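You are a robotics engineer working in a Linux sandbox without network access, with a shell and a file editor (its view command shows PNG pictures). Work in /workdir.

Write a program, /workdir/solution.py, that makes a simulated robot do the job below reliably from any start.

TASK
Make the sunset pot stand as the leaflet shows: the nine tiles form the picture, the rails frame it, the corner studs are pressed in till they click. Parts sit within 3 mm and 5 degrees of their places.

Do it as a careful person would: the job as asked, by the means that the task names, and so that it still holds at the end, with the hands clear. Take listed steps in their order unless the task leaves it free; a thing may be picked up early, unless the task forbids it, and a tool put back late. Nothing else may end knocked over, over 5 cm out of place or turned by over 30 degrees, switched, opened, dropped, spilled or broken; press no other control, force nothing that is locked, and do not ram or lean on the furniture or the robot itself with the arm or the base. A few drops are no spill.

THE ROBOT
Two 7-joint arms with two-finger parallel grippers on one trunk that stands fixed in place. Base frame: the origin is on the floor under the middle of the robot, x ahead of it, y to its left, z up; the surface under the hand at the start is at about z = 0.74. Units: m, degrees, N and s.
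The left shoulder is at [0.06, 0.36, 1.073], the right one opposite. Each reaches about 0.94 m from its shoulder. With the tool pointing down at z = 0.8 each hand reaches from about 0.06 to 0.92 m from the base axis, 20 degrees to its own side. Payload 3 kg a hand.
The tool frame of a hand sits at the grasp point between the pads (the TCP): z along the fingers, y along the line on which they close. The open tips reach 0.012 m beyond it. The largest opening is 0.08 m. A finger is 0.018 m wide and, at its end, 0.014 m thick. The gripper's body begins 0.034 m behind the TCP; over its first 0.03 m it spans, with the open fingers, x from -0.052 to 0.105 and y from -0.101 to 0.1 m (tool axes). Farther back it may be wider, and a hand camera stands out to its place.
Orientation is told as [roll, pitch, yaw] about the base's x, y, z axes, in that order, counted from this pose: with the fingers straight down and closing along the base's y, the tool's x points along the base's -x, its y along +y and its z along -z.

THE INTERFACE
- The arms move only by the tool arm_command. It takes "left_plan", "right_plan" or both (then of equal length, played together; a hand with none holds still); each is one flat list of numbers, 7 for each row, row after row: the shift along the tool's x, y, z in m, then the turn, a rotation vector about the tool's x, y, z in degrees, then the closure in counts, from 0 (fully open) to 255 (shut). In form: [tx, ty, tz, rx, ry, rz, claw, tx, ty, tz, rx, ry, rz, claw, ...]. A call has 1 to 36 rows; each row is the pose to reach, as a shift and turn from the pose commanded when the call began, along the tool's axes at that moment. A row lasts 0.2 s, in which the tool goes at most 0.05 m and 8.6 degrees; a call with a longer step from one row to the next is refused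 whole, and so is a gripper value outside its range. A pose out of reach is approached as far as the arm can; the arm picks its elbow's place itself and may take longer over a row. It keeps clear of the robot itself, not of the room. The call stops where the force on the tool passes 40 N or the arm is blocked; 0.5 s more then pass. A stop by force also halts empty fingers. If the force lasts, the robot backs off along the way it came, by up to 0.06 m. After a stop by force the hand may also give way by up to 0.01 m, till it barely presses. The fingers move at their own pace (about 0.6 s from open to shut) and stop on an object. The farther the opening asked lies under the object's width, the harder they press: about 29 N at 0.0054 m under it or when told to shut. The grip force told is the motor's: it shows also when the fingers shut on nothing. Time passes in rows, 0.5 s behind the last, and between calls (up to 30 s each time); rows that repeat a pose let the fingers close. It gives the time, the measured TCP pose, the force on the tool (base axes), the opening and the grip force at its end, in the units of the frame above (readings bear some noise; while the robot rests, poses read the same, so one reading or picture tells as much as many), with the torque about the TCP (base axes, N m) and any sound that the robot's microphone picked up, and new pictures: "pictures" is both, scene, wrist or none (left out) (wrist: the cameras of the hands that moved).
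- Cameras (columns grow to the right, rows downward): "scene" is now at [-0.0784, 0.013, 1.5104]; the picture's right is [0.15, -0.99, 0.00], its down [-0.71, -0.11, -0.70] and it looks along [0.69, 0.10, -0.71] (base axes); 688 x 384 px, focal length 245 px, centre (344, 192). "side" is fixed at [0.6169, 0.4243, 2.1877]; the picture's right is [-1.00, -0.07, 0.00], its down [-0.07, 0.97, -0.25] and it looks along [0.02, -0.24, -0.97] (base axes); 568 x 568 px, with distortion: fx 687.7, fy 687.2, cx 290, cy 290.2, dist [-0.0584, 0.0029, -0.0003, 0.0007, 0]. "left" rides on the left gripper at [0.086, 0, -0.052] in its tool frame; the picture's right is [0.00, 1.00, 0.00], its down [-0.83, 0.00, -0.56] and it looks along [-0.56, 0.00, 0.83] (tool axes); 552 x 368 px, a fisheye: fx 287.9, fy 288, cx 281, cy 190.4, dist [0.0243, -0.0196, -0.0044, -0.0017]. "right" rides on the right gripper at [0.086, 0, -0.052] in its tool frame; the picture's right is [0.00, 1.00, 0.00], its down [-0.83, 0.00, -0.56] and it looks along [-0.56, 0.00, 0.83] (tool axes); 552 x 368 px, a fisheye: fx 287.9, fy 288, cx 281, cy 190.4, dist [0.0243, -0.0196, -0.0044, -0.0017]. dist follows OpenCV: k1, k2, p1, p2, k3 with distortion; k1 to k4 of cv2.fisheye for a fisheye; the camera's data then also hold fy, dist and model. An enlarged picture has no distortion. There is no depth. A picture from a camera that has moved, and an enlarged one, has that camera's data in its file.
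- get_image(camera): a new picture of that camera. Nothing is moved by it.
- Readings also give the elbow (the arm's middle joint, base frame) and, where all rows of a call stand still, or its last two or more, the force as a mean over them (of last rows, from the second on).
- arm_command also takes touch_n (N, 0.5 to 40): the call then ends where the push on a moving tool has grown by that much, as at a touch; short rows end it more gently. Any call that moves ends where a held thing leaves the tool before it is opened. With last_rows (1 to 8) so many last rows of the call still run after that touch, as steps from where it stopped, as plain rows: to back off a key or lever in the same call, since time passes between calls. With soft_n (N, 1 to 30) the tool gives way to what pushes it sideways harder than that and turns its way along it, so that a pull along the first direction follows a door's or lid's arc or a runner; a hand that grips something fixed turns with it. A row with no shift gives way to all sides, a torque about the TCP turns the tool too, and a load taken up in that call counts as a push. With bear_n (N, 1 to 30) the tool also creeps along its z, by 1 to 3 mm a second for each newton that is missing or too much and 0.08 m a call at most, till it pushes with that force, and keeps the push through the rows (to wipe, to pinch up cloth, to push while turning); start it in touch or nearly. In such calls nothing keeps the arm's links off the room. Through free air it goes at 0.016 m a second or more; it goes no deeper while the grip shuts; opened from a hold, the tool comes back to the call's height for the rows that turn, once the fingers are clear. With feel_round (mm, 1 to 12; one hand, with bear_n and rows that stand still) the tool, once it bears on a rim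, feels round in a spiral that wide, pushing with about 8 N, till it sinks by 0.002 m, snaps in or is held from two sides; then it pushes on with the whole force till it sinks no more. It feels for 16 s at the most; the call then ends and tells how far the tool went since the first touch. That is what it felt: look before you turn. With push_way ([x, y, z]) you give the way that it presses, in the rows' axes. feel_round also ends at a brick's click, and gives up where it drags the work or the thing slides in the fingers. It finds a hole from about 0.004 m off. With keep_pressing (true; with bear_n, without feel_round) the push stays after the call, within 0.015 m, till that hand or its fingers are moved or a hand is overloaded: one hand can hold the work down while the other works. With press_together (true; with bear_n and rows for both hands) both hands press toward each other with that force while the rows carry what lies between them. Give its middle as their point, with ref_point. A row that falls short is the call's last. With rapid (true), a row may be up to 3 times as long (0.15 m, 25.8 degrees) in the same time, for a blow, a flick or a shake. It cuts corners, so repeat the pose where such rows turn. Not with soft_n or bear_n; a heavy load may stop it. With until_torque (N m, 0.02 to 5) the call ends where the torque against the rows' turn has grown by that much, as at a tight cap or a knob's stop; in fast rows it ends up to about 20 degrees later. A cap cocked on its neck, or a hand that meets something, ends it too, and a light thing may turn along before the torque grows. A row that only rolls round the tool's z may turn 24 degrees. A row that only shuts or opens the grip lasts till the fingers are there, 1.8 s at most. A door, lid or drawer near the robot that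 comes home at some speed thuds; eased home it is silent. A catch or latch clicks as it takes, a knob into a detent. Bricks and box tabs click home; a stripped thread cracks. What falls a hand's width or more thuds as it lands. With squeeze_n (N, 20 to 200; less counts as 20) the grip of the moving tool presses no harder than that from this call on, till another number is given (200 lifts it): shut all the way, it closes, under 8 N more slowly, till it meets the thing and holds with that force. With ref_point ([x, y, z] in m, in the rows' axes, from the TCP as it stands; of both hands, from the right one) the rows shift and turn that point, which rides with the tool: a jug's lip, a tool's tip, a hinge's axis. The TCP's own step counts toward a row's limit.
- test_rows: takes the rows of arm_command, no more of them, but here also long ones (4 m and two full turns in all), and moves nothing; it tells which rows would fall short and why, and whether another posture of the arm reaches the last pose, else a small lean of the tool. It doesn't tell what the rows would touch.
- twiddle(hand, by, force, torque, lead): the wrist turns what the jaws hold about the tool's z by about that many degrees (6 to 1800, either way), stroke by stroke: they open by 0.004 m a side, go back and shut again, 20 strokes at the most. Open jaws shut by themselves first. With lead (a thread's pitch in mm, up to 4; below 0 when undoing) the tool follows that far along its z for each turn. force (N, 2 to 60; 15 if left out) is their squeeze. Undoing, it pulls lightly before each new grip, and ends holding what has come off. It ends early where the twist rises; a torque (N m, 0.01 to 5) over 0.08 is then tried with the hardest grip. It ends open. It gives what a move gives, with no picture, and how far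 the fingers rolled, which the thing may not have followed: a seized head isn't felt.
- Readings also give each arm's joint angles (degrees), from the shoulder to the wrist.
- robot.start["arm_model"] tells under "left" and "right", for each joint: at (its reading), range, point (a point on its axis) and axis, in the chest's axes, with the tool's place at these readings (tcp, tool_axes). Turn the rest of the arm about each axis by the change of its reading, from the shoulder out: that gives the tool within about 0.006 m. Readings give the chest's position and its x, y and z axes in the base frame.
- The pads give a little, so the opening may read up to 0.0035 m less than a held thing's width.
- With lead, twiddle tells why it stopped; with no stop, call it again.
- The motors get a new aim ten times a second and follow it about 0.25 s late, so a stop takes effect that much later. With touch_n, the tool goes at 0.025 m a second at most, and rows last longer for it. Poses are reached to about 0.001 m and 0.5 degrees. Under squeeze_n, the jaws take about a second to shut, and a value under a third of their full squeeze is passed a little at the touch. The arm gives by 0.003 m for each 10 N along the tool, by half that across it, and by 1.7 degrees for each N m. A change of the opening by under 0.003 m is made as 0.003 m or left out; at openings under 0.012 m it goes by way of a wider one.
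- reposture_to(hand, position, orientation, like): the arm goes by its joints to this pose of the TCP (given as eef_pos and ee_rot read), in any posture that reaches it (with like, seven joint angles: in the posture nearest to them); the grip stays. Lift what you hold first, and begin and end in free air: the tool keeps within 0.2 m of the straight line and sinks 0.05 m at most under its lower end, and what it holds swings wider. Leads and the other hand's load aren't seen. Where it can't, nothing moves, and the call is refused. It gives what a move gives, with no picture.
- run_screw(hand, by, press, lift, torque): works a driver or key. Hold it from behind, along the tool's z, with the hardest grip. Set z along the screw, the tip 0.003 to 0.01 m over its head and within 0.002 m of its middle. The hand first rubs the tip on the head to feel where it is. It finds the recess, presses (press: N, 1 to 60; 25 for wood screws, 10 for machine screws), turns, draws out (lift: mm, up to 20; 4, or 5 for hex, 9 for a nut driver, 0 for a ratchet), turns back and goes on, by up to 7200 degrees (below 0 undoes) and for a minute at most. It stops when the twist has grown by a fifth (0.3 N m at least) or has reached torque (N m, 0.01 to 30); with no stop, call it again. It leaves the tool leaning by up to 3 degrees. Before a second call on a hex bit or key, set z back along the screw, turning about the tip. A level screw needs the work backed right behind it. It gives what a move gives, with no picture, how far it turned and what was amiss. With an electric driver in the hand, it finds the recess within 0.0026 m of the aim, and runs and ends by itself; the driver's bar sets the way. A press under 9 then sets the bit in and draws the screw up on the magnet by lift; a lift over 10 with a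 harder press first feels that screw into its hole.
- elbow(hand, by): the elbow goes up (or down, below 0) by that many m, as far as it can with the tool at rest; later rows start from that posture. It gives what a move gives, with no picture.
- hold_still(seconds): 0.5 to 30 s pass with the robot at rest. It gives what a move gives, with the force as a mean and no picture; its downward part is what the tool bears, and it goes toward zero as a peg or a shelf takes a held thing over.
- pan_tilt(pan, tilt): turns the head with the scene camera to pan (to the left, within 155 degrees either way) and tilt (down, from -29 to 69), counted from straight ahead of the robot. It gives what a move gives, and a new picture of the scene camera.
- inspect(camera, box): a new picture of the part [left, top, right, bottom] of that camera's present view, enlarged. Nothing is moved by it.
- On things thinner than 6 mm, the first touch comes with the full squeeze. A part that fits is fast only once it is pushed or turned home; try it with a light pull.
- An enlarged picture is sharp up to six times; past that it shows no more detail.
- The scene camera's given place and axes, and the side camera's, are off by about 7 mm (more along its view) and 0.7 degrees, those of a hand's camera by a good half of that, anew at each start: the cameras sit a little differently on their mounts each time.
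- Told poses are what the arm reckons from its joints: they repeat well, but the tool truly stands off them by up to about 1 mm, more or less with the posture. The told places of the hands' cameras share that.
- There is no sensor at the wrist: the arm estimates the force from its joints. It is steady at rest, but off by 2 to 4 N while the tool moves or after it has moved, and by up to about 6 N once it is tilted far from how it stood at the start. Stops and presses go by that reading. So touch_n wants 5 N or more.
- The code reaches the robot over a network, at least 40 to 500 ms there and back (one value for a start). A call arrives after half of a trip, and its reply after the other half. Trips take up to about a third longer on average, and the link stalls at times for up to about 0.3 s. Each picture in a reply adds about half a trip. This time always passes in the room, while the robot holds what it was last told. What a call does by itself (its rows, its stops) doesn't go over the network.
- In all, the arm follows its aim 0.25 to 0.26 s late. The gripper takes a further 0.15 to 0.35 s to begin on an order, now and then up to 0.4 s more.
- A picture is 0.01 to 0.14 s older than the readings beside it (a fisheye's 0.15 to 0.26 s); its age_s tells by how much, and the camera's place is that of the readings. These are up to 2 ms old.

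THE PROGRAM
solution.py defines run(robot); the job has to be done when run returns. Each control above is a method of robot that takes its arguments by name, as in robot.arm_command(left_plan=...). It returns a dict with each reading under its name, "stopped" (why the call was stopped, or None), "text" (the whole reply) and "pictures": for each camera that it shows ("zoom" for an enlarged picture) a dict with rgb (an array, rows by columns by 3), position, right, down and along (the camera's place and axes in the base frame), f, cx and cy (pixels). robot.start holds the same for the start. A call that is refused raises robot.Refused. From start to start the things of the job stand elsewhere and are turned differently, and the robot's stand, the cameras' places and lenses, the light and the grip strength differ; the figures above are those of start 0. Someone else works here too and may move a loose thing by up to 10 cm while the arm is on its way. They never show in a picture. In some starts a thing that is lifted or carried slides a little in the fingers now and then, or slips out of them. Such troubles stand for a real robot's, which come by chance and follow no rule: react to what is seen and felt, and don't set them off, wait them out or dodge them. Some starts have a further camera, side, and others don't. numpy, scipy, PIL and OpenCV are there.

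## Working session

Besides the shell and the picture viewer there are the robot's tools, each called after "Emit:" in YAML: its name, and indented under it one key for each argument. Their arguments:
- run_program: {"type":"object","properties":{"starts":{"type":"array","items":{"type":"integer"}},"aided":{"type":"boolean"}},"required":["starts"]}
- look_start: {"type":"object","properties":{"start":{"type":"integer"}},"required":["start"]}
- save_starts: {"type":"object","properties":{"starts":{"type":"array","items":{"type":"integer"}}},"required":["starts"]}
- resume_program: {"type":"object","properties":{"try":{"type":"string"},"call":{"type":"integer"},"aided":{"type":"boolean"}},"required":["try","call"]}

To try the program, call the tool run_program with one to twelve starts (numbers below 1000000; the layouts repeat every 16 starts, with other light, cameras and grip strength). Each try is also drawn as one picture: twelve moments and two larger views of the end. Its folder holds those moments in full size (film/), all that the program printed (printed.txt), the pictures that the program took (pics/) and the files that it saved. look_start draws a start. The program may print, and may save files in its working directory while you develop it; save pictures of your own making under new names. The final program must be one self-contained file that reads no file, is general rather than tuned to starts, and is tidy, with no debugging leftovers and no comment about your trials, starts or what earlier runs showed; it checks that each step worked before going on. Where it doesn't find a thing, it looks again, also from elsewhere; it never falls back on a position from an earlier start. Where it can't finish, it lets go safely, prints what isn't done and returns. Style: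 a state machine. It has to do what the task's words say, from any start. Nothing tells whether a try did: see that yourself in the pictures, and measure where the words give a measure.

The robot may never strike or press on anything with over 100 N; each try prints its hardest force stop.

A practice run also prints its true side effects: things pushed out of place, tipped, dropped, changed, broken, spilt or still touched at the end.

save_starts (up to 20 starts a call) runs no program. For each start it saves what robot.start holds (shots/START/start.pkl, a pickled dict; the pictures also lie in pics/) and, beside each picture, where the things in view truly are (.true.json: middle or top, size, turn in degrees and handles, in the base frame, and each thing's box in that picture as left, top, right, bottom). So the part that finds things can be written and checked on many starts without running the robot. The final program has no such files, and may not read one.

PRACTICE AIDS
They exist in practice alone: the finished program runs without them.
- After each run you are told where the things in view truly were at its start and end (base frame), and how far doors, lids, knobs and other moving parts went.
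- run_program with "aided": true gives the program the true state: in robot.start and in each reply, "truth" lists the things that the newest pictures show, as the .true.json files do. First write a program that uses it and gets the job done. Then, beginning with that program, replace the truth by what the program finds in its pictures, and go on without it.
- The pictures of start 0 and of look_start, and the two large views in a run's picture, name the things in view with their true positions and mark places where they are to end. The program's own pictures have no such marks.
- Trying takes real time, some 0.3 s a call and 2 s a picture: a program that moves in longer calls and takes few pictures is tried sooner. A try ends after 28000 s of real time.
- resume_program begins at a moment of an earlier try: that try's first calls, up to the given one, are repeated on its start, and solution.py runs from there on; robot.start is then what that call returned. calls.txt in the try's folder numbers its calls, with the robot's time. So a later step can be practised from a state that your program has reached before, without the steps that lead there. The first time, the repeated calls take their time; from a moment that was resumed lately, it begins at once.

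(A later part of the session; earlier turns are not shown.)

```bash
cd /workdir && cat src/80_job.py
```

```text
# --------------------------------------------------------------------------
# The job, as a state machine: each state does one step and returns the next
# --------------------------------------------------------------------------

class Job:
    MOST_STEPS = 120   # that may pass without a further part built in

    def __init__(self, robot):
        self.link = Link(robot)
        self.head = Head(self.link)
        self.arms = [Arm(self.link, "left", 1), Arm(self.link, "right", -1)]
        self.bench = self.planner = self.errand = None
        self.home = None      # where the base stood at the start
        self.unsighted = []   # poses at which a hand camera could not make out a part
        self.head_poses = cycle([(4, 42), (-6, 38), (14, 46), (0, 32), (8, 52)])
        self.search_turns = cycle([0, -70, 40, -130])

    def run(self):
        state, steps, most_built = self.prepare, 0, 0
        while state:
            DEBUG_STATE(self, state)
            try:
                state = state()
            except Exception as trouble:   # a picture that makes no sense is trouble, too
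                DEBUG_TRACE(trouble)
                print(f"In the step {state.__name__}: {trouble}.")
                state = self.recover
            steps += 1
            if self.bench and len(self.bench.built) > most_built:
                steps, most_built = 0, len(self.bench.built)
            if state and steps > self.MOST_STEPS:
                state = self.give_up

    # ---- helpers

    @property
    def site(self):
        """Where the base stands while it is built on: at the board's near edge, within reach all round."""
        across = to_local(self.bench.board, self.home[:3, 3])[1]
        return self.bench.board @ level(BASE_HALF + 0.002 - BOARD_HALF[0], across, BASE_HEIGHT)

    def route(self, arm, target):
        if not self.bench:
            return arm.route(target)
        return arm.route(target, max(self.bench.skyline(), self.bench.board_z + STUD_HEIGHT) + 0.013,
                         [self.bench.leaflet.wall])

    def park(self, but=None):
        for arm in self.arms:
            if arm is not but and apart(arm.pose, arm.rest)[0] > 0.01:
                arm.move(*self.route(arm, arm.rest))
                if arm.swivel > 0.06:
                    arm.raise_elbow()

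    def travel(self, arm, target):
        self.park(but=arm if arm.load or arm.swivel < 0.1 else None)
        arm.move(*self.route(arm, target))

    def nearest_arm(self, pose):
        return min(self.arms, key=lambda arm: norm(pose[:3, 3] - arm.shoulder))

    def table_views(self, board):
        fields = (block(0.24, 0.2, -BOARD_THICK, 0).at(board @ level(0, y, 0)) for y in (0.38, 0.05, -0.28))
        return [self.head.look(field.corners()) for field in fields]

    def hover(self, point, turn, height):
        """Bring the nearer hand, open, over the point or as near to that as it reaches."""
        arm = self.nearest_arm(level(*point))
        tool = level(*point, turn * arm.side) @ tool_pose((0.05 - 0.65 * height, 0, height))
        while arm.strain(tool) > 0.5 and tool[0, 3] > 0.45:
            tool = shifted(tool, (-0.02, 0, 0))
        arm.opening = WIDEST_GAP
        self.travel(arm, tool)
        return arm

    def look_at_base(self, arm, around):
        """Look at the stand round this pose, and measure the base."""
        view = arm.look(block(0.105, 0.105, 0, 0.025).at(around).corners())
        if arm.load:
            view.blockers += boxes_of([arm.load.at(arm.pose)], 0.001)
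        if not self.bench.follow_base(view, self.bench.base, rise=0.0006):
            raise Trouble("the base is not where it was")
        return view

    def look_at_load(self, arm):
        """Measure how the part sits in the fingers."""
        load, play = arm.load, np.diag([0.0015, 0.0003, 0.0015, 0.4, 2.0, 0.4])
        view = arm.look(load.at(arm.pose).surroundings(0.012)).within(arm.pose)
        fit = best_fit(view, load.kind.shape, load.pose, (play / 3, play, play * (4, 1, 3, 1, 5, 1)))
        if not fit.passes(0.5):
            raise Trouble(f"the {load.kind.name} is not to be made out in the fingers")
        load.pose = fit.pose

    def confirm(self, places):
        """Look at these places from close by, and from a second side if the part does not seem to lie right."""
        bench = self.bench
        for place in (place for place in places if place.kind is not STUDS):
            seat, found = bench.base @ place.pose, False
            for turn in (-20, -110):
                view = self.look_at_base(self.hover(seat[:3, 3], turn, 0.1), seat)
                found |= bench.follow_built(view, place)
                if found and place.filled_by(bench.built[place].pose):
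                    break
            if not found:
                del bench.built[place]
                bench.take_stock([view], [place.kind])

    def let_go(self, arm):
        part, arm.load = arm.load.at(arm.pose), None
        self.bench.loose.append(part)
        arm.set_gap(part.kind.width + 0.007)
        return part

    # ---- states: getting to know the bench

    def prepare(self):
        self.park()
        self.head.mount = np.eye(4)
        self.head.aim(*next(self.head_poses))
        rough = spot_empty_base(self.head.overview())
        if rough is None:
            raise Trouble("the base is not to be seen")
        self.home = fit_bare_base(self.head.look(base_corners(rough, 0.035)), rough)
        return self.calibrate

    def calibrate(self):
        sightings = []
        for arm in self.arms:
            sightings.append(calibrate_hand(arm, sightings[0] if sightings else self.home))
            self.park()
        if apart(*sightings)[0] > 0.005:
            raise Trouble("the base has moved")
        self.home = between(*sightings, 0.5)
        DEBUG("home", sightings[0][:3, 3] * 1000, sightings[1][:3, 3] * 1000)
        calibrate_head(self.head, self.home)
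        return self.read_leaflet

    def read_leaflet(self):
        whole = self.head.overview()
        rough = spot_board(whole, self.home)
        views = self.table_views(rough)
        board = fit_shape(views, BOARD, rough, freedom(0.006, 0.5), BASE.at(self.home))
        DEBUG("board", rough[:3, 3] * 1000, board.pose[:3, 3] * 1000, yaw_of(board.pose), board.share)
        leaflet = Leaflet.read(self.head.look(to_world(board.pose, [(0.22, 0.28, -0.03), (0.3, -0.33, 0.2)])))
        if not leaflet or board.share < 0.4:
            raise Trouble("the leaflet or the board is not to be seen")
        self.bench = Bench(spot_table(whole, board.pose), board.pose, leaflet, self.home)
        self.planner = Planner(self.bench, self.arms)
        self.bench.take_stock(views, KINDS)
        return self.search if self.bench.missing() else self.choose

    def look_at_stand(self):
        """With the hands out of the way, measure the base. Returns the places at which the part seems amiss."""
        bench = self.bench
        self.park()
        view = self.head.look(base_corners(bench.base, 0.03))
        if not bench.follow_base(view, raised(bench.base, self.home[2, 3] - bench.base[2, 3])):
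            rough = spot_rim(self.head.look(base_corners(bench.base, 0.16)), bench.board)
            view = self.head.look(base_corners(rough, 0.03))
            if not bench.follow_base(view, rough):
                raise Trouble("the base is not to be seen")
        return bench.doubtful(view, bench.built)

    def survey(self):
        """Look at everything anew with the head camera."""
        bench, amiss = self.bench, self.look_at_stand()
        kinds = [kind for kind in KINDS if any(place.kind is kind for place in bench.open_places())]
        bench.take_stock(self.table_views(bench.board), kinds)
        on_top = boxes_of(bench.loose)
        self.confirm(place for place in amiss if separation(bench.built[place].at(bench.base).boxes, on_top) > 0.02)
        return self.search if bench.missing() else self.choose

    def search(self):
        """Look for missing parts farther out, then with the hand cameras, from another side each time."""
        bench, turn = self.bench, next(self.search_turns)
        bench.take_stock(self.table_views(bench.board @ level(0.1, 0.06, 0)), bench.missing())
        for y, x in product((0.05, -0.15, -0.35, 0.25, 0.45), (-0.11, 0.11)):
            if not bench.missing():
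                break
            field = bench.board @ level(x, y, 0)
            arm = self.hover(field[:3, 3], turn, 0.2)
            bench.take_stock([arm.look(block(0.14, 0.17, 0, 0).at(field).corners())], bench.missing())
        return self.choose

    # ---- states: deciding what comes next

    def choose(self):
        bench, planner = self.bench, self.planner
        bench.sort_out()
        self.errand, places = None, bench.open_places()
        if not places:
            return self.inspect
        places = [place for place in places if place.rank == places[0].rank]
        way = bench.base[:3, 3] - self.site[:3, 3]
        at_site = (way[0] if bench.built else norm(way)) < 0.015
        site = bench.base if at_site else self.site
        footprint = block(*np.add(BASE_HALF, (0.002, 0.002) if at_site else (0.012, 0.02)), -0.03, 0.03)
        swept = [footprint.at(between(bench.base, site, share)) for share in (0.5, 1)]
        in_the_way = [part for part in bench.loose if separation(part.boxes, swept) < 0]
        if not at_site and not in_the_way:
            return self.fetch_base

        def options():
            for part in sorted(in_the_way, key=lambda part: -part.middle[2]):
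                yield from (planner.direct(place, [part]) for place in places if at_site and place.takes(part))
                yield planner.removal(part, swept)
            if at_site:
                yield from (planner.direct(place, bench.loose) for place in places)
                yield from (planner.relay(place) for place in places)
            wanted = in_the_way or [part for part in bench.loose if any(place.takes(part) for place in places)]
            for part in wanted:
                ring = block(0.11, 0.11, -0.03, 0.03).at(level(*part.middle))
                crowd = [other for other in bench.loose if other is not part and separation(other.boxes, [ring]) < 0]
                for other in sorted(crowd, key=lambda other: separation(other.boxes, part.boxes)):
                    yield planner.removal(other, swept + [ring])

        self.errand = next(filter(None, options()), None)
        if not self.errand:
            raise Trouble(f"no way is open to fit {places[0]}")
        return self.sight

    # ---- states: moving the base

    def fetch_base(self):
        """Draw the base by its near rim to where the hands reach all of it from above."""
        bench, arm, opening = self.bench, self.nearest_arm(self.bench.base), 0.013
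        straddle = tool_pose((-GROOVE_MIDDLE - (FINGER_THICK + opening) / 2, 0, TIP - 0.003), -90 * arm.side)
        grip = tool_pose((-(BASE_HALF + RIM_INNER) / 2, 0, TIP - 0.003), -90 * arm.side)
        arm.opening = opening
        self.travel(arm, raised(bench.base @ straddle, 0.09))
        self.look_at_base(arm, bench.base)
        arm.move(raised(bench.base @ straddle, 0.01), pace=0.5)
        if arm.move(bench.base @ straddle, pace=0.05, touch=6) or not arm.grip(BASE_HALF - RIM_INNER):
            raise Trouble("the fingers did not get hold of the base's rim")
        blocked = arm.move(self.site @ grip, pace=0.11, touch=14)
        bench.base = slide(bench.base @ grip, arm.pose) @ bench.base
        arm.set_gap(opening)
        arm.move(raised(arm.pose, 0.09))
        self.look_at_base(arm, bench.base)
        if blocked:
            raise Trouble("something is in the base's way")
        return self.choose

    def return_base(self):
        """Push the finished stand to where the base stood at the start; a long push stops short of that."""
        bench, arm = self.bench, self.nearest_arm(self.bench.base)
        pusher = tool_pose((-BASE_HALF - PAD_HALF, 0, TIP + 0.004 - BASE_HEIGHT))
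        arm.opening = 0.07
        self.travel(arm, raised(bench.base @ pusher, 0.1))
        self.look_at_base(arm, bench.base)
        way = to_local(bench.base, self.home[:3, 3])[0]
        DEBUG("way", to_local(bench.base, self.home[:3, 3]) * 1000, yaw_of(bench.base) - yaw_of(self.home))
        if way < 0.001:
            return self.finish
        start = bench.base @ shifted(pusher, (-0.005, 0, 0))
        end = self.home @ shifted(pusher, (-0.012 * (way > 0.02), 0, 0))
        arm.move(raised(start, 0.035), pace=0.5)
        if arm.move(start, end, pace=0.11 if way > 0.02 else 0.05, touch=22):
            raise Trouble("something is in the stand's way")
        bench.base = end @ inverse(pusher)
        arm.move(shifted(arm.pose, (-0.005, 0, 0)), shifted(arm.pose, (-0.005, 0, 0.04)), pace=0.2)
        return self.return_base

    # ---- states: moving a part

    def sight(self):
        """Hold the hand over the part and measure it from close by."""
        errand, bench = self.errand, self.bench
        arm, part, expected = errand.arm, errand.part, errand.part.pose
        arm.opening = WIDEST_GAP
        self.travel(arm, raised(errand.tool, 0.065))
        if bench.on_stand(part):
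            self.look_at_base(arm, part.pose)
        if not bench.follow_part(arm.look(part.surroundings(0.016)), part):
            self.unsighted.append(part.pose)
            if sum(apart(pose, part.pose)[0] < 0.003 for pose in self.unsighted) < 3:
                return self.find_again
        if np.greater(apart(part.pose, expected), (0.005, 5)).any() or part in bench.placed_tiles():
            return self.choose
        return {"carry": self.pick, "drag": self.drag, "swing": self.swing, "press": self.press_home}[errand.manner]

    def touch_top(self):
        """Lay the fingertips on the part. Returns how much higher than expected its top is."""
        arm, tool = self.errand.arm, self.errand.tool
        arm.set_gap(self.errand.opening)
        arm.move(raised(tool, 0.008), pace=0.3)
        if not arm.move(raised(tool, -0.012), pace=0.03, touch=6):
            raise Trouble(f"the fingertips did not meet the {self.errand.part.kind.name}")
        return arm.pose[2, 3] - tool[2, 3]

    def drag(self):
        """Slide the part under the fingertips."""
        errand, arm = self.errand, self.errand.arm
        self.touch_top()
        start, end = arm.pose, slide(errand.part.pose, errand.goal) @ arm.pose
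        count = min(int(max(np.divide(apart(start, end), (0.003, 2)))) + 4, 30)
        arm.press(6, *(between(start, end, min(k / count, 1)) for k in range(1, count + 3)))
        arm.withdraw()
        errand.part.pose = errand.goal
        return self.check_part

    def swing(self):
        """Straddle a rail's end askew, and turn it by shutting the jaws part of the way."""
        errand, arm = self.errand, self.errand.arm
        arm.opening = errand.opening
        arm.move(raised(errand.tool, 0.02), pace=0.4)
        if arm.move(errand.tool, pace=0.06, touch=7) and apart(arm.pose, errand.tool)[0] > 0.002:
            raise Trouble("the fingers met something beside the rail")
        tool, gap = errand.stroke
        arm.move(tool, pace=0.04, touch=10)
        arm.set_gap(gap)
        arm.set_gap(gap + 0.008)
        arm.withdraw()
        errand.part.pose = errand.goal
        return self.check_part

    def pick(self):
        errand = self.errand
        arm, part, tool = errand.arm, errand.part, errand.tool
        arm.opening = errand.opening
        arm.move(raised(tool, 0.025), pace=0.4)
        self.bench.loose.remove(part)
        if arm.move(tool, pace=0.08, touch=7) and apart(arm.pose, tool)[0] > 0.002:
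            raise Trouble(f"the fingers met something beside the {part.kind.name}")
        arm.settle(tool, (0.0015, 0.0015, 0.0005 if errand.grasp.depth < 0.005 else 0.001))
        if not arm.grip(part.kind.width):
            raise Trouble(f"the fingers missed the {part.kind.name}")
        arm.load = replace(part, pose=inverse(errand.grasp.tool))
        arm.move(raised(tool, 0.008), raised(tool, 0.03), pace=0.25)
        self.look_at_load(arm)
        if errand.grasp.depth - (arm.load.pose - inverse(errand.grasp.tool))[2, 3] < 0.0025:
            print(f"The {part.kind.name} has slid toward the fingertips, and is put back.")
            errand.goal, errand.place, errand.stroke = part.pose, None, None
        return self.fit_in if errand.place else self.rake if errand.stroke else self.set_down

    def rake(self):
        """Lower the end of the rail in the hand behind a far part, and draw that nearer."""
        arm = self.errand.arm
        first, last = self.errand.stroke
        self.travel(arm, raised(first @ inverse(arm.load.pose), 0.04))
        self.look_at_load(arm)
        arm.move(first @ inverse(arm.load.pose), last @ inverse(arm.load.pose), pace=0.08, touch=7)
        arm.move(raised(arm.pose, 0.03), pace=0.25)
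        return self.set_down

    def set_down(self):
        errand, arm = self.errand, self.errand.arm
        self.travel(arm, raised(errand.goal @ inverse(arm.load.pose), 0.03))
        with suppress(Trouble):
            self.look_at_load(arm)
        tool = errand.goal @ inverse(arm.load.pose)
        arm.move(raised(tool, 0.02), pace=0.3)
        arm.move(tool, pace=0.06, touch=7)
        errand.part = self.let_go(arm)
        arm.move(raised(arm.pose, 0.03), pace=0.25)
        return self.survey if errand.stroke or tilt_of(errand.goal) > 90 else self.check_part

    def fit_in(self):
        """Bring the part to its place from just outside, so that it cannot land on a neighbour."""
        errand, bench = self.errand, self.bench
        arm, place, kind = errand.arm, errand.place, errand.part.kind
        seat = place.seat(inverse(bench.base) @ errand.goal)

        def tool(out, up):
            return bench.base @ shifted(seat, place.outward * out + (0, 0, up)) @ inverse(arm.load.pose)

        def feel_along(*steps):
            if arm.move(*(tool(*step) for step in steps), pace=0.04, touch=7):
                raise Trouble(f"{place} met something on its way in")

        self.travel(arm, tool(0 if kind is TILES else -0.025, 0.04))
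        self.look_at_base(arm, bench.base @ seat)
        out = bench.room_outside(place)
        arm.move(tool(out, 0.03), tool(out, 0.017 if kind is TILES else 0.023), pace=0.3)
        self.look_at_load(arm)
        drop = self.planner.drop(tool(0, 0), kind, bench.solids(), slack=0.002)
        if drop is None or arm.posture(tool(0, 0))[0] > arm.FULL_STRETCH:
            raise Trouble(f"the {kind.name} sits badly in the fingers")
        if kind is TILES:
            feel_along((out, 0.014), (out, drop + 0.002), (0, drop + 0.0008))
            arm.settle(tool(0, drop + 0.0005), (0.0006, 0.0006, 0.0008))
        elif kind is RAILS:
            feel_along((out, 0.019), (out, 0.0065), (-0.0004, 0.0065), (0, 0.0058))
            arm.settle(tool(0, 0.0058), (0.0008, 0.0005, 0.0012))
            arm.move(tool(0, drop), pace=0.02)
        else:
            feel_along((out, 0.019), (out, 0.011), (-0.0002, 0.007), (-0.0002, 0.0058))
            arm.settle(tool(-0.0002, 0.0058), (0.0005, 0.0005, 0.0012))
            arm.move(tool(-0.0002, 0.001), pace=0.02, touch=6)
            if arm.pose[2, 3] > tool(0, 0.0032)[2, 3]:
                arm.press(10, feel_round=2)
        DEBUG("off", (arm.pose[:3, 3] - tool(0, drop)[:3, 3]) * 1000, turn_of(arm.pose @ inverse(tool(0, drop))), arm.reading("force"), drop)
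        part = self.let_go(arm)
        arm.withdraw()
        part.pose = bench.base @ seat
        if kind is TILES:
            bench.build_in(place, part)
            return self.check_stand
        self.errand = self.planner.pressing(part, place)
        return self.press_home if self.errand and self.errand.arm is arm else self.choose

    def press_home(self):
        """Press a rail down into the groove, or a stud till it clicks, and feel how high it stands."""
        errand, bench = self.errand, self.bench
        arm, place, part = errand.arm, errand.place, errand.part
        part.pose = bench.base @ place.seat(inverse(bench.base) @ part.pose)
        arm.opening = errand.opening
        self.travel(arm, raised(errand.tool, 0.025))
        proud, clicked = self.touch_top(), self.link.clicked
        DEBUG("proud", proud * 1000, norm(lean_of(errand.tool)))
        if proud > (0.0032 if part.kind is STUDS else 0.0013):
            clicked |= arm.press(10, feel_round=3)
        if part.kind is STUDS:
            clicked = clicked or arm.press(30) or arm.press(30, *[arm.pose] * 10)
        proud = arm.pose[2, 3] - errand.tool[2, 3]
        DEBUG("proud", proud * 1000)
        arm.withdraw()
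        low, high = (-0.003, 0.0007) if part.kind is STUDS else (-0.0015, 0.0013)
        if not clicked and not low < proud < high:
            raise Trouble(f"{place} stands {1000 * proud:.1f} mm higher than it should")
        bench.build_in(place, part)
        return self.check_stand

    # ---- states: checking

    def check_part(self):
        """See where a part that was dragged or set down has come to lie."""
        arm, part = self.errand.arm, self.errand.part
        arm.opening = WIDEST_GAP
        arm.move(raised(arm.pose, 0.035), pace=0.3)
        if self.bench.on_stand(part):
            self.look_at_base(arm, part.pose)
        return self.choose if self.bench.follow_part(arm.look(part.surroundings(0.02)), part) else self.find_again

    def find_again(self):
        """Look round a part that does not lie as it was thought to."""
        bench, part = self.bench, self.errand.part
        count = len(bench.loose)
        bench.loose.remove(part)
        heights = part.middle[2] + np.array([0, BOARD_THICK, -BOARD_THICK])
        hints = [along_sight(self.head.overview(), part.pose, z) for z in heights]
        bench.take_stock([self.errand.arm.look(part.surroundings(0.06))], [part.kind], hints)
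        if len(bench.loose) < count:
            raise Trouble(f"the {part.kind.name} is not where it should be")
        return self.choose

    def check_stand(self):
        """See that the part lies in its place."""
        arm, place, bench = self.errand.arm, self.errand.place, self.bench
        arm.opening = WIDEST_GAP
        arm.move(raised(arm.pose, bench.base[2, 3] + 0.1 - arm.pose[2, 3]), pace=0.6)
        view = self.look_at_base(arm, bench.base @ place.pose)
        self.confirm(bench.doubtful(view, [place]))
        return self.survey if bench.missing() else self.choose

    def inspect(self):
        """Check the whole stand before it is pushed out of easy reach."""
        self.confirm(self.look_at_stand())
        self.bench.sort_out()
        return self.choose if self.bench.open_places() else self.return_base

    def finish(self):
        self.look_at_stand()
        DEBUG("FINAL", (self.bench.base[:3, 3] - self.home[:3, 3]) * 1000, yaw_of(self.bench.base) - yaw_of(self.home))
        worst = max(apart(place.pose, part.pose)[0] for place, part in self.bench.built.items())
        print(f"The pot stand is built; its parts are seen within {1000 * worst:.1f} mm of their places.")
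        return None

    # ---- states: when something goes wrong

    def recover(self):
        """Get the hands free and clear, setting down what they hold."""
        if not self.bench:
            return self.prepare
        failed, self.errand = self.errand, None
        if failed:
            self.planner.failures.append((failed.manner, failed.tool))
        for arm in self.arms:
            if arm.load:
                arm.move(raised(arm.pose, 0.02), pace=0.2)
                self.errand = self.planner.unloading(arm)
                if self.errand:
                    return self.set_down
            self.free_hand(arm)
        return self.survey

    def free_hand(self, arm):
        """Lower what the hand holds onto whatever is under it, and take the hand up."""
        if arm.load:
            arm.move(raised(arm.pose, self.bench.board_z - BOARD_THICK - arm.pose[2, 3]), pace=0.06, touch=6)
            self.let_go(arm)
        if arm.pose[2, 3] < TABLE_Z + 0.08:
            arm.set_gap(min(arm.gap + 0.006, WIDEST_GAP))
            arm.withdraw()

    def give_up(self):
        for arm in self.arms:
            with suppress(Trouble):
                self.free_hand(arm)
        with suppress(Trouble):
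            self.park()
        left = self.bench.open_places() if self.bench else PLACES
        print("Not done:", ", ".join(map(str, left)) or "pushing the stand back to where the base stood")
        return None


def run(robot):
    Job(robot).run()
```

```bash
cd /workdir && cat src/50_bench.py
```

```text
# --------------------------------------------------------------------------
# What lies where on the bench
# --------------------------------------------------------------------------

def resting(shape, pose, z):
    """The pose moved up or down till the shape stands on the height z."""
    return raised(pose, z - to_world(pose, shape.corners)[:, 2].min())


def along_sight(view, pose, z):
    """The pose moved along its line of sight till its middle is at the height z."""
    ray = pose[:3, 3] - view.eye
    return shifted(pose, ray * (z - pose[2, 3]) / ray[2])


class Bench:
    def __init__(self, table, board, leaflet, base):
        self.table, self.board, self.leaflet, self.base = table, board, leaflet, base
        self.loose = []
        self.built = {}   # place -> the part there, posed in the base's frame

    @property
    def board_z(self):
        return self.board[2, 3]

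    def built_parts(self):
        return [part.at(self.base) for part in self.built.values()]

    def open_places(self):
        return [place for place in PLACES if place not in self.built]

    def missing(self):
        """The kinds of which a part is unaccounted for."""
        known = [part.kind for part in [*self.loose, *self.built.values()]]
        return [kind for kind in KINDS if known.count(kind) < kind.count]

    def sort_out(self):
        """Count a tile as built once it lies in its place, and a tile or a rail as loose once it does not."""
        for place, part in list(self.built.items()):
            if part.kind is not STUDS and not place.filled_by(part.pose):
                self.loose.append(self.built.pop(place).at(self.base))
        for part, place in self.placed_tiles().items():
            self.build_in(place, part)

    def placed_tiles(self):
        return {part: place for place, part in product(self.open_places(), self.loose)
                if part.kind is TILES and place.takes(part) and place.filled_by(inverse(self.base) @ part.pose)}

    def build_in(self, place, part):
        self.loose.remove(part)
        self.built[place] = replace(part, pose=place.seat(inverse(self.base) @ part.pose))

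    def room_outside(self, place):
        """From how far outside its place a part can be brought in."""
        outer = boxes_of(part for other, part in self.built.items() if other.rank[0] > place.rank[0])
        return 0.0035 if separation(place.kind.shape.at(place.pose), outer) > 0.004 else 0.0

    def ground(self):
        return [self.table, self.leaflet.wall] + BOARD.at(self.board)

    def stand(self):
        return BASE.at(self.base) + boxes_of(self.built_parts())

    def solids(self, without=None):
        return self.ground() + self.stand() + boxes_of(self.loose, without=without)

    def skyline(self):
        """The height of the tallest thing on the table, the leaflet aside."""
        return max(box.corners()[:, 2].max() for box in self.solids() if box is not self.leaflet.wall)

    def screens(self, without=None):
        """The solids, made a little smaller, so that they hide only what is surely behind them."""
        return [box.grown(-0.001) for box in self.solids(without)]

    def heights(self, points):
        """The height of the table, the board or the stand under these points."""
        heights = np.full(len(points), self.board_z - BOARD_THICK)
        for box in BOARD.at(self.board) + self.stand():
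            over = (abs(to_local(box.pose, points)[:, :2]) < box.half[:2]).all(1)
            heights[over] = np.maximum(heights[over], box.pose[2, 3] + box.half[2])
        return heights

    def at_rest(self, shape, pose):
        """How a part lies if it is laid down here: flat or leaning on an edge, and a stud as it is turned."""
        if shape is STUD:
            return resting(STUD, pose, self.heights(to_world(pose, STUD.corners)).max())
        flat = level(*pose[:3, 3], yaw_of(pose))
        half = shape.corners.max(0)
        underside = to_world(flat, list(product(*(np.linspace(-h, h, int(h / 0.0015)) for h in half[:2]), [0])))
        levers = np.c_[underside[:, :2] - flat[:2, 3], np.ones(len(underside))]
        *slope, z = linprog((0, 0, 1), -levers, -self.heights(underside), bounds=(None, None)).x
        up = unit(np.array([-slope[0], -slope[1], 1]))
        lean = unit(np.cross((0, 0, 1), up)) * np.degrees(np.arccos(min(up[2], 1)))
        return nudged(flat, (0, 0, z + half[2] * up[2] - flat[2, 3]), lean)

    def ways_to_lie(self, view, shape, rough):
        """The poses at rest that would appear about where the rough pose does."""
        seats = [level(*(self.base @ place.pose)[:3, 3], yaw_of(rough))
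                 for place in self.open_places() if place.kind.shape is shape]
        starts = product((0, -0.008, 0.014, 0.024), ((0, 0), (0.005, 0), (-0.005, 0), (0, 0.005), (0, -0.005)))
        rests = [self.at_rest(shape, shifted(along_sight(view, rough, rough[2, 3] + rise), (*off, 0)))
                 for rise, off in starts]
        ways = []
        for pose in seats + rests:
            seen = along_sight(view, rough, pose[2, 3])
            if apart(pose, seen)[0] < 0.009:
                pose[:3, 3] = seen[:3, 3]
                if not any(np.all(np.less(apart(pose, other), (0.004, 4))) for other in ways):
                    ways.append(pose)
        return ways

    def settled(self, view, shape, pose):
        """The pose moved along its line of sight till the shape touches what it lies on."""
        supports = [self.table] + BOARD.at(self.board) + self.stand()
        moves = (along_sight(view, pose, pose[2, 3] + rise) for rise in np.arange(0.006, -0.007, -0.0005))
        return next((moved for moved in moves if separation(shape.at(moved), supports) < 0), pose)

    def fit_lying(self, view, shape, rough, yaw):
        """Fits of a tile or a rail near a rough pose: lying as it should, or else leaning on something unknown."""
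        others = [box.grown(-0.003) for box in self.ground() + self.stand()]
        fits = [fit_shape([view], shape, pose, freedom(0.003, yaw, 0, 1.5 * (tilt_of(pose) > 1)), others)
                for pose in self.ways_to_lie(view, shape, rough)]
        if max((fit.share for fit in fits), default=0) < 0.6:
            fits.append(fit_shape([view], shape, rough, freedom(0.003, yaw, 0.002, yaw), others))
        for fit in fits:
            if tilt_of(fit.pose) > 1:
                fit.pose = self.settled(view, shape, fit.pose)
        return fits

    def tile_near(self, view, top, rough):
        found, centred = [], centred_on_paint(top, rough)
        for start in (rough, centred, centred @ level(0, 0, 0, 25), centred @ level(0, 0, 0, -25)):
            for fit in self.fit_lying(view, TILE, start, 8):
                likeness = self.leaflet.likeness(view, fit.pose)
                second, first = np.sort(likeness.ravel())[-2:]
                face, turns = np.unravel_index(likeness.argmax(), likeness.shape)
                if fit.share > 0.5 and first > 0.7 and first - second > 0.04:
                    found.append(Part(TILES, fit.pose @ level(0, 0, 0, 90 * turns), int(face), first + fit.merit))
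            if found and best_of(found).quality > 1.6:
                break
        return best_of(found)

    def rail_near(self, view, rough):
        """The rail near a rough pose. Where only its sides fit, its ends are sought along them."""
        fits = self.fit_lying(view, RAIL, rough, 2.5)
        sides = max(fits, key=lambda fit: fit.merit)
        if sides.share > 0.45 and not sides.passes(0.65):
            fits += [fit_shape([view], RAIL, sides.pose @ level(shift, 0, 0), freedom(0.003, 1))
                     for shift in np.linspace(-0.055, 0.055, 12)]
        parts = [Part(RAILS, fit.pose, quality=fit.merit) for fit in fits if fit.passes(0.5)]
        return best_of(part for part in parts if self.shows(view, part))

    def rails_in(self, view, top, free):
        """The rails in a view. Each is wiped out once it is found, so that its neighbours stand out."""
        brown, under = brownness(top, self.board) * free, view.on_level(view.project(top.points), TABLE_Z)
        for _ in range(2 * RAILS.count):
            rough = spot_rail(top, brown)
            if rough is None:
                return
            part = self.rail_near(view, rough)
            brown[(part.boxes if part else RAIL.at(rough))[0].grown(0.001).hides(view.eye, under)] = 0
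            yield part

    def stud_near(self, view, top, rough):
        """The stud near a rough pose: on its stem, on its side or on its cap."""
        spot = along_sight(view, rough, top.points[0, 0, 2])[:3, 3]
        white = whiteness(top, self.board) * (norm(top.points - spot, axis=2) < 0.03)
        others = [box.grown(-0.002) for box in self.ground() + self.stand()]
        around = 0.008 * np.array([(1, 1, 0), (1, -1, 0), (-1, 1, 0), (-1, -1, 0)])
        whitest = rigid((0, 0, 0.006))
        floors = self.board_z + np.array([0, -BOARD_THICK, BASE_HEIGHT + TILE_THICK])

        def overlap(pose):
            outline = np.zeros(white.shape, np.uint8)
            for box in STUD.at(pose):
                corners = view.on_level(view.project(box.grown(-0.001).corners()), spot[2])
                cells = (corners - top.points[0, 0]) / top.cell
                cv2.fillConvexPoly(outline, cv2.convexHull(np.int32(np.rint(cells[:, 1::-1]))), 1)
            return (outline * white).sum() / max(np.maximum(outline * top.seen, white).sum(), 1)

        def attempts(tilt, period, doubt):
            for yaw, z in product(range(0, period, 30), floors):
                pose = level(*spot, yaw) @ rigid(turn=(0, tilt, 0))
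                pose = along_sight(view, pose, (resting(STUD, pose, z) @ whitest)[2, 3]) @ inverse(whitest)
                if (abs(self.heights(pose[:3, 3] + around) - z) < 0.003).any():
                    fit = fit_shape([view], STUD, pose, freedom(0.004, 10), others)
                    sunk = separation(STUD.at(fit.pose), others) < -0.001
                    borne = self.heights(fit.pose[:3, 3] + around / 4).max() > z - 0.003
                    quality = (fit.share + fit.merit + overlap(fit.pose)) / 2 - doubt - 0.15 * (sunk or not borne)
                    yield Part(STUDS, fit.pose, quality=quality)

        found = *attempts(0, 90, 0), *attempts(STUD_LEAN, 360, 0.06), *attempts(180, 90, 0.12)
        return best_of(part for part in found if part.quality > 0.76)

    def sightings(self, view, kinds, hints):
        """The parts of these kinds that the view shows whole. Hints are further rough poses to try."""
        low, high = self.table.corners().min(0), self.table.corners().max(0)
        top = TopView(view, self.board_z + TILE_THICK, (low[0] - 0.04, min(high[0], 1.08)),
                      (low[1] - 0.04, min(high[1] + 0.04, 0.8)), 0.002)
        rails = boxes_of(part for part in self.built_parts() if part.kind is RAILS)
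        free = self.table.distance(top.points) < 0.03
        free &= ~hidden([self.leaflet.wall.grown(0.012), *rails], view.eye, top.points)
        paper = self.leaflet.wall.grown(0.004).hides(view.eye, view.on_level(view.project(top.points), TABLE_Z))
        faces = [face for k, face in enumerate(self.leaflet.faces) if k not in [place.face for place in self.built]]
        for kind in kinds:
            if kind is TILES:
                parts = [self.tile_near(view, top, rough) for rough in (*spot_tiles(top, free, faces), *hints)]
            elif kind is RAILS:
                parts = [*self.rails_in(view, top, free), *(self.rail_near(view, rough) for rough in hints)]
            else:
                spots = spot_studs(top, free & ~paper, self.board)
                parts = [self.stud_near(view, top, rough) for rough in (*spots, *hints)]
            for part in filter(None, parts):
                built = [other.pose for other in self.built_parts() if (other.kind, other.face) == (kind, part.face)]
                twin = any(apart(along_sight(view, part.pose, pose[2, 3]), pose)[0] < 0.012 for pose in built)
                if view.holds(view.project(part.surroundings(0))).all() and not twin:
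                    yield part

    def take_stock(self, views, kinds, hints=()):
        """Renew the list of loose parts. One that is not seen is kept unless another sighting takes its place."""
        built = self.built_parts()
        seen = [part for view in views for part in self.sightings(view, kinds, hints)]
        seen.sort(key=lambda part: -part.quality)
        self.loose = [part for part in distinct(built + seen + self.loose) if part not in built]

    def shows(self, view, part):
        """False if the view shows another face or turn in place of a tile, or the base's wood in place of a rail."""
        if part.kind is TILES:
            likeness = self.leaflet.likeness(view, part.pose)
            return likeness[part.face, 0] > likeness.max() - 0.08 or likeness.max() < 0.6
        if part.kind is RAILS and self.on_stand(part):
            line = np.linspace((-0.07, 0, 0), (0.07, 0, 0), 40)
            rim = np.vstack([to_world(self.base @ turn, 1.4 * line + (0, 0.1, 0)) for turn in QUARTER_TURNS])
            covers = boxes_of([part, *self.built_parts()], 0.001)
            wood = view.yellowness(rim[~hidden(covers, view.eye, rim)])
            return not view.yellowness(to_world(part.pose, line + (0, 0, RAIL_HALF))) > wood - 0.06
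        return True

    def on_stand(self, part):
        return (abs(to_local(self.base, part.middle)[:2]) < BASE_HALF).all()

    def follow_part(self, view, part):
        """Measure a loose part anew. Tells whether it was found."""
        narrow = freedom(0.002, 2.5) if self.on_stand(part) else freedom(0.002, 2.5, 0.001, 1)
        fit = best_fit(view, part.kind.shape, part.pose, (narrow, freedom(0.005, 6, 0.002, 5)), self.screens(part))
        found = fit.passes(0.55) and self.shows(view, replace(part, pose=fit.pose))
        if found:
            part.pose = fit.pose
        return found

    def follow_base(self, view, guess, rise=0.0):
        """Measure the base anew, by its own edges and those of the parts built in. Tells whether it was found."""
        stand = reduce(lambda shape, part: shape.joined(part.kind.shape, part.pose), self.built.values(), BASE)
        covers = boxes_of(self.loose, 0.001)
        fit = best_fit(view, stand, guess, (freedom(0.0015, 0.6, rise), freedom(0.005, 2, rise)), covers)
        if fit.passes(0.55):
            for part in filter(self.on_stand, self.loose):
                part.pose = fit.pose @ inverse(self.base) @ part.pose
            self.base = fit.pose
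        return fit.passes(0.55)

    def follow_built(self, view, place):
        """Measure the part that was built in at this place. Tells whether it was found."""
        part = self.built[place]
        covers = boxes_of(other.at(inverse(self.base)) for other in self.loose)
        covers += boxes_of([BASE, *self.built.values()], -0.0005, without=part)
        freedoms = freedom(0.0007, 0.7), freedom(0.003, 3)
        fit = best_fit(view.within(self.base), part.kind.shape, place.seat(part.pose), freedoms, covers)
        found = fit.passes(0.58) and self.shows(view, replace(part, pose=self.base @ fit.pose))
        if found:
            part.pose = fit.pose
        return found

    def doubtful(self, view, places):
        """Those of the places at which the view does not show the part lying as it should."""
        return [place for place in places
                if not self.follow_built(view, place) or not place.filled_by(self.built[place].pose)]


def best_of(parts):
    return max(parts, key=lambda part: part.quality, default=None)


def distinct(parts):
    """The first sighting of each part, and no more parts than the kit has."""
    kept = []
    for part in parts:
        peers = [other for other in kept if other.kind is part.kind]
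        twice = part.kind is TILES and any(other.face == part.face for other in peers)
        inside = separation(part.boxes, boxes_of(kept)) < -0.005
        if not twice and not inside and len(peers) < part.kind.count:
            kept.append(part)
    return kept
```

```bash
cd /workdir && cat src/10_geometry.py src/20_fitting.py
```

```text
# --------------------------------------------------------------------------
# Rigid poses (4 x 4 matrices) and boxes
# --------------------------------------------------------------------------

def rigid(shift=(0, 0, 0), turn=(0, 0, 0)):
    """The pose with this origin, turned by a rotation vector in degrees."""
    pose = np.eye(4)
    pose[:3, :3] = cv2.Rodrigues(np.radians(np.asarray(turn, float)))[0]
    pose[:3, 3] = shift
    return pose


def level(x, y, z, yaw=0.0):
    return rigid((x, y, z), (0, 0, yaw))


def from_axes(origin, x, y, z):
    u, _, vt = np.linalg.svd(np.array([x, y, z], float).T)
    pose = rigid(origin)
    pose[:3, :3] = u @ vt
    return pose


def inverse(pose):
    out = np.eye(4)
    out[:3, :3] = pose[:3, :3].T
    out[:3, 3] = -pose[:3, :3].T @ pose[:3, 3]
    return out


def to_world(pose, points):
    return np.asarray(points, float) @ pose[:3, :3].T + pose[:3, 3]


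def to_local(pose, points):
    return (np.asarray(points, float) - pose[:3, 3]) @ pose[:3, :3]


def shifted(pose, shift):
    out = pose.copy()
    out[:3, 3] += shift
    return out


def raised(pose, height):
    return shifted(pose, (0, 0, height))


def nudged(pose, shift, turn):
    """The pose shifted, and turned about its own origin, in world axes."""
    out = shifted(pose, shift)
    out[:3, :3] = rigid(turn=turn)[:3, :3] @ pose[:3, :3]
    return out


def turn_of(pose):
    return Rotation.from_matrix(pose[:3, :3]).as_rotvec(degrees=True)


def yaw_of(pose):
    return np.degrees(np.arctan2(pose[1, 0], pose[0, 0]))


def tilt_of(pose):
    return np.degrees(np.arccos(np.clip(pose[2, 2], -1, 1)))


def wrap(angle, period=360.0):
    return (angle + period / 2) % period - period / 2


def unit(vector):
    return vector / (norm(vector, axis=-1, keepdims=True) + 1e-12)


def apart(a, b):
    """Distance and angle between two poses."""
    return norm(a[:3, 3] - b[:3, 3]), norm(turn_of(inverse(a) @ b))


def slide(a, b):
    """The level motion that takes the pose a over the pose b."""
    return level(*b[:2, 3], 0, yaw_of(b)) @ inverse(level(*a[:2, 3], 0, yaw_of(a)))


def between(a, b, share):
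    pose = a @ rigid(turn=share * turn_of(inverse(a) @ b))
    pose[:3, 3] = a[:3, 3] + share * (b[:3, 3] - a[:3, 3])
    return pose


class Box:
    def __init__(self, pose, half):
        self.pose, self.half = pose, np.asarray(half, float)

    @staticmethod
    def spanning(x, y, z):
        low, high = np.sort([x, y, z]).T
        return Box(rigid((low + high) / 2), (high - low) / 2)

    def at(self, pose):
        return Box(pose @ self.pose, self.half)

    def grown(self, by):
        return Box(self.pose, self.half + by)

    def corners(self):
        return to_world(self.pose, np.array(list(product((-1, 1), repeat=3))) * self.half)

    def edges(self):
        corners = self.corners()
        return [(corners[i], corners[i | bit]) for i in range(8) for bit in (1, 2, 4) if not i & bit]

    def distance(self, points):
        """Signed distance of points from the box."""
        out = abs(to_local(self.pose, points)) - self.half
        return norm(np.maximum(out, 0), axis=-1) + np.minimum(out.max(-1), 0)

    def hides(self, eye, points):
        """Which of the points lie in or behind the box, seen from the eye."""
        start = to_local(self.pose, eye)
        ray = to_local(self.pose, points) - start + 1e-12
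        a, b = (-self.half - start) / ray, (self.half - start) / ray
        enter, leave = np.minimum(a, b).max(-1), np.maximum(a, b).min(-1)
        return (enter < leave) & (enter < 1) & (leave > 0)


def hidden(boxes, eye, points):
    out = np.zeros(points.shape[:-1], bool)
    for box in boxes:
        out |= box.hides(eye, points)
    return out


def clearance(boxes, points):
    return min((box.distance(points).min() for box in boxes), default=1.0)


def separation(first, second):
    """A lower bound on the gap between two lists of boxes; below 0 where they overlap."""
    if not first or not second:
        return 1.0
    a, b = (np.array([box.pose for box in boxes]) for boxes in (first, second))
    half_a, half_b = (np.array([box.half for box in boxes])[..., None] for boxes in (first, second))
    i, j = np.indices((len(a), len(b))).reshape(2, -1)
    back = a[i, :3, :3].swapaxes(1, 2)
    turn, shift = back @ b[j, :3, :3], back @ (b[j, :3, 3:] - a[i, :3, 3:])

    def widest_gap(axes, pairs):
        gaps = abs(axes @ shift[pairs]) - abs(axes) @ half_a[i[pairs]] - abs(axes @ turn[pairs]) @ half_b[j[pairs]]
        return np.where(norm(axes, axis=2) > 0.5, gaps[..., 0], -1).max(1)

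    own = np.broadcast_to(np.eye(3), turn.shape)
    gap = widest_gap(np.hstack([own, turn.swapaxes(1, 2)]), slice(None))
    close = gap < 0.008
    if close.any():
        skew = unit(np.cross(own[close, :, None], turn.swapaxes(1, 2)[close, None]).reshape(-1, 9, 3))
        gap[close] = np.maximum(gap[close], widest_gap(skew, close))
    return gap.min()


# --------------------------------------------------------------------------
# Fitting known shapes to the edges in enlarged pictures
# --------------------------------------------------------------------------

class Shape:
    """A solid made of boxes, with sample points along its edges."""

    def __init__(self, boxes, spacing, radii=None, edges=None, most_per_edge=99):
        """The edges are the given sharp ones, or else those of the boxes, rounded by the radii."""
        self.boxes = boxes
        self.corners = np.vstack([box.corners() for box in boxes])
        if edges:
            edges = [(a, b, np.zeros((2, 3))) for a, b in edges]
        else:
            edges = [(a, b, radius * np.diag(np.sign(a - box.pose[:3, 3]))[np.isclose(a, b)])
                     for box, radius in zip(boxes, radii or [0] * len(boxes)) for a, b in box.edges()]
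        samples = []
        for a, b, bevel in edges:
            count = min(max(1, round(norm(b - a) / spacing)), most_per_edge)
            samples += [(a + (k + 0.5) / count * (b - a), unit(b - a), bevel) for k in range(count)]
        self.points, self.directions, self.bevels = map(np.array, zip(*samples))

    def outline(self, pose, view):
        """Where the sample points appear in a view, and which of them show no edge there."""
        sight = to_local(pose, view.eye) - self.points
        facing = (self.bevels @ sight[..., None])[..., 0]
        crease = (facing > 0).all(1)
        bulge = unit(np.where(crease[:, None], 1.0, abs(facing[:, ::-1])))
        points = to_world(pose, self.points + ((bulge - 1)[..., None] * self.bevels).sum(1))
        soft = crease & (norm(self.bevels[:, 0], axis=1) * view.f > 4.5 * norm(sight, axis=1))
        core = [box.grown(-0.0004) for box in self.at(pose)]
        return points, soft | hidden(core, view.eye, to_world(pose, self.points))

    def at(self, pose):
        return [box.at(pose) for box in self.boxes]

    def joined(self, other, pose):
        """This shape with another fixed to it at this pose, of which every third sample counts."""
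        whole, turn = copy(self), pose[:3, :3].T
        whole.boxes = self.boxes + other.at(pose)
        whole.points = np.vstack([self.points, to_world(pose, other.points[::3])])
        whole.directions = np.vstack([self.directions, other.directions[::3] @ turn])
        whole.bevels = np.vstack([self.bevels, other.bevels[::3] @ turn])
        return whole


def told_pose(picture):
    return from_axes(*(picture[key] for key in ("position", "right", "down", "along")))


def without_cast(rgb, cast):
    """The colours with a camera's tint taken out. A channel that is burnt out counts as the brightest."""
    image, burnt = rgb / cast, np.clip((rgb - 244.0) / 8, 0, 1)
    return np.float32(image + burnt * (image.max(2, keepdims=True) - image))


class View:
    """A picture without distortion, its camera's pose, and what blocks its sight."""

    def __init__(self, picture, mount=np.eye(4), cast=1.0):
        self.rgb = picture["rgb"]
        self.image = cv2.GaussianBlur(without_cast(self.rgb, cast), (0, 0), 0.7)
        self.told = told_pose(picture)
        self.pose = self.told @ mount
        self.f = picture["f"]
        self.centre = np.array([picture["cx"], picture["cy"]]) - 0.5
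        self.size = np.array(self.rgb.shape[1::-1])
        self.blockers = []

    @property
    def eye(self):
        return self.pose[:3, 3]

    def within(self, frame):
        """The same view, told in the axes of this frame."""
        view, back = copy(self), inverse(frame)
        view.pose, view.blockers = back @ self.pose, [box.at(back) for box in self.blockers]
        return view

    def project(self, points):
        local = to_local(self.pose, points)
        return local[..., :2] / np.maximum(local[..., 2:], 1e-4) * self.f + self.centre

    def on_level(self, pixels, z):
        """Where the rays through these pixels meet the height z."""
        flat = (np.asarray(pixels, float) - self.centre) / self.f
        rays = np.concatenate([flat, np.ones_like(flat[..., :1])], -1) @ self.pose[:3, :3].T
        return self.eye + rays * (z - self.eye[2]) / rays[..., 2:]

    def holds(self, pixels, margin=4):
        return ((pixels > margin) & (pixels < self.size - 1 - margin)).all(-1)

    def sample(self, pixels, image=None):
        pixels = np.asarray(pixels, np.float32)
        return cv2.remap(self.image if image is None else image, pixels[..., 0], pixels[..., 1],
                         cv2.INTER_LINEAR, borderMode=cv2.BORDER_REPLICATE)

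    def yellowness(self, points):
        """The usual hue at these points, from 0 for red to 1 for yellow; NaN if they are out of sight."""
        pixels = self.project(points)
        seen = self.holds(pixels) & ~hidden(self.blockers, self.eye, points)
        red, green, blue = self.sample(pixels[None])[0, seen].T
        return np.median((green - blue) / np.maximum(red - blue, 1)) if seen.sum() > 9 else np.nan


def freedom(xy=0.0, yaw=0.0, z=0.0, tilt=0.0):
    """How far a pose may be off (m, degrees): one row of shift and turn per direction."""
    rows = np.diag([xy, xy, z, tilt, tilt, yaw])
    return rows[rows.any(1)]


class EdgeScan:
    """The contrast across the visible edges of a shape in one view, by offset."""
    FINEST = 0.0003   # offsets count in pixels or, where those are finer, in this length
    STEP = 0.5

    def __init__(self, view, shape, pose, free, others, reach=None):
        points, behind = shape.outline(pose, view)
        seen = view.holds(view.project(points)) & ~behind & ~hidden([*others, *view.blockers], view.eye, points)
        self.count = seen.sum()
        if not self.count:
            return
        points, self.axes = points[seen], abs(shape.directions[seen]).argmax(1)
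        self.pixels = view.project(points)
        grain = np.maximum(self.FINEST * view.f / norm(points - view.eye, axis=1, keepdims=True), 1)
        along = grain * unit(view.project(points + 1e-4 * shape.directions[seen] @ pose[:3, :3].T) - self.pixels)
        across = along[:, ::-1] * (1, -1)
        moves = free[:, None, :3] + np.cross(np.radians(free[:, None, 3:]), points - pose[:3, 3])
        self.slope = ((view.project(points + 0.01 * moves) - self.pixels) * across / grain ** 2).sum(-1).T / 0.01
        reach = reach or min(np.ceil(3 * norm(self.slope, axis=1).max()) + 3, 150)
        offsets = np.arange(-reach - self.STEP, reach + 1.5 * self.STEP, self.STEP)
        line = self.pixels[:, None] + offsets[:, None] * across[:, None]
        strips = [view.sample(line + k * along[:, None]) for k in (-2.4, -1.2, 0, 1.2, 2.4)]
        colour = np.mean(strips, 0)
        self.offsets = offsets[1:-1]
        self.contrast = norm(colour[:, 2:] - colour[:, :-2], axis=2)
        self.askew = norm(strips[-1] + strips[-2] - strips[0] - strips[1], axis=2)[:, 1:-1] / 7.2
        low = np.roll(self.contrast, 1, 1), np.roll(self.contrast, -1, 1)
        crest = (self.contrast >= low[0]) & (self.contrast > low[1])
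        crest[:, [0, -1]] = False
        strength = np.maximum(self.contrast - 1.5 * self.askew - 1.0, 0)
        self.merit = crest * strength / (strength + 8)
        bend = np.minimum(low[0] - 2 * self.contrast + low[1], -1e-6)
        self.crests = self.offsets + 0.5 * self.STEP * (low[0] - low[1]) / bend

    def nearest(self, width):
        """Offset and merit of the best crest near each sample."""
        best = (self.merit * np.exp(-0.5 * (self.offsets / width) ** 2)).argmax(1)
        rows = np.arange(self.count)
        return np.clip(self.crests[rows, best], -99, 99), self.merit[rows, best]

    def support(self, steps, width):
        """The summed merit that the edges would meet after each of these steps."""
        spread = width / self.STEP
        field = np.zeros_like(self.merit)
        for k in range(-int(2 * spread), int(2 * spread) + 1):
            np.maximum(field, np.roll(self.merit, k, 1) * np.float32(np.exp(-0.5 * (k / spread) ** 2)), out=field)
        field[:, [0, -1]] = 0
        index = np.rint((steps @ self.slope.T - self.offsets[0]) / self.STEP).astype(int)
        return field[np.arange(self.count), np.clip(index, 0, len(self.offsets) - 1)].sum(1)


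@dataclass
class Fit:
    pose: np.ndarray
    share: float = 0.0     # of the visible edge samples, those that lie on an edge of the picture
    weakest: float = 0.0   # the same for the edges along x or along y, whichever fit worse
    merit: float = 0.0     # the share, weighted by the edges' contrast
    count: int = 0         # visible edge samples

    def passes(self, share):
        return self.share > share and self.weakest > 0.7 * share


def scan_views(views, *arguments):
    return [scan for scan in (EdgeScan(view, *arguments) for view in views) if scan.count]


def search_step(scans, size):
    """The step within the freedom that lays most edges on contrast, by a narrowing random search."""
    random = np.random.default_rng(0)
    steps = np.vstack([np.zeros(size), random.normal(size=(2500, size))])
    scale = np.maximum(np.sqrt(np.mean(np.vstack([scan.slope for scan in scans]) ** 2, 0)), 1e-6)
    width = np.clip(0.25 * scale.max(), 1.5, 6)
    for width in np.geomspace(width, 0.8, 6):
        score = sum(scan.support(steps, width) for scan in scans) * (1 - 0.008 * (steps ** 2).sum(1))
        best = steps[np.argsort(-score)[:30]]
        jitter = random.normal(size=(900, size)) * np.minimum(0.6 * width / scale, 0.5)
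        steps = np.vstack([best, np.repeat(best, 30, 0) + jitter])
    return best[0]


def fit_shape(views, shape, pose, free, others=(), search=True):
    """The pose near the given one at which the shape's edges meet those in the views."""
    gone = np.zeros(len(free))
    for width in [None] * search + [2.0, 1.5, 1.0, 1.0]:
        scans = scan_views(views, shape, pose, free, others, width and 2 * width + 1)
        if sum(scan.count for scan in scans) < 10:
            return Fit(pose)
        if width is None:
            step = search_step(scans, len(free))
        else:
            offset, merit = np.hstack([scan.nearest(width) for scan in scans])
            slope = np.vstack([scan.slope for scan in scans])
            step = np.zeros(len(free))
            for _ in range(4):
                weight = 2 * merit / (1 + ((offset - slope @ step) / (0.6 * width)) ** 2)
                step = np.linalg.solve(slope.T * weight @ slope + np.eye(len(free)), slope.T * weight @ offset - gone)
        gone += step
        pose = nudged(pose, *np.split(step @ free, 2))
    merit *= abs(offset - slope @ step) < 1.0
    met, axes = merit > 0.2, np.concatenate([scan.axes for scan in scans])
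    weakest = min((met[axes == axis].mean() for axis in (0, 1) if np.sum(axes == axis) > 5), default=0.0)
    return Fit(pose, met.mean(), weakest, merit.mean(), len(met))


def best_fit(view, shape, pose, freedoms, others=()):
    """The fit within the first and narrowest freedom, unless a wider one gives a clearly better fit."""
    best = None
    for free in freedoms:
        fit = fit_shape([view], shape, pose, free, others)
        best = fit if not best or fit.merit > best.merit + 0.06 else best
        if best.passes(0.88):
            break
    DEBUG_FIT(view, shape, pose, best)
    return best
```

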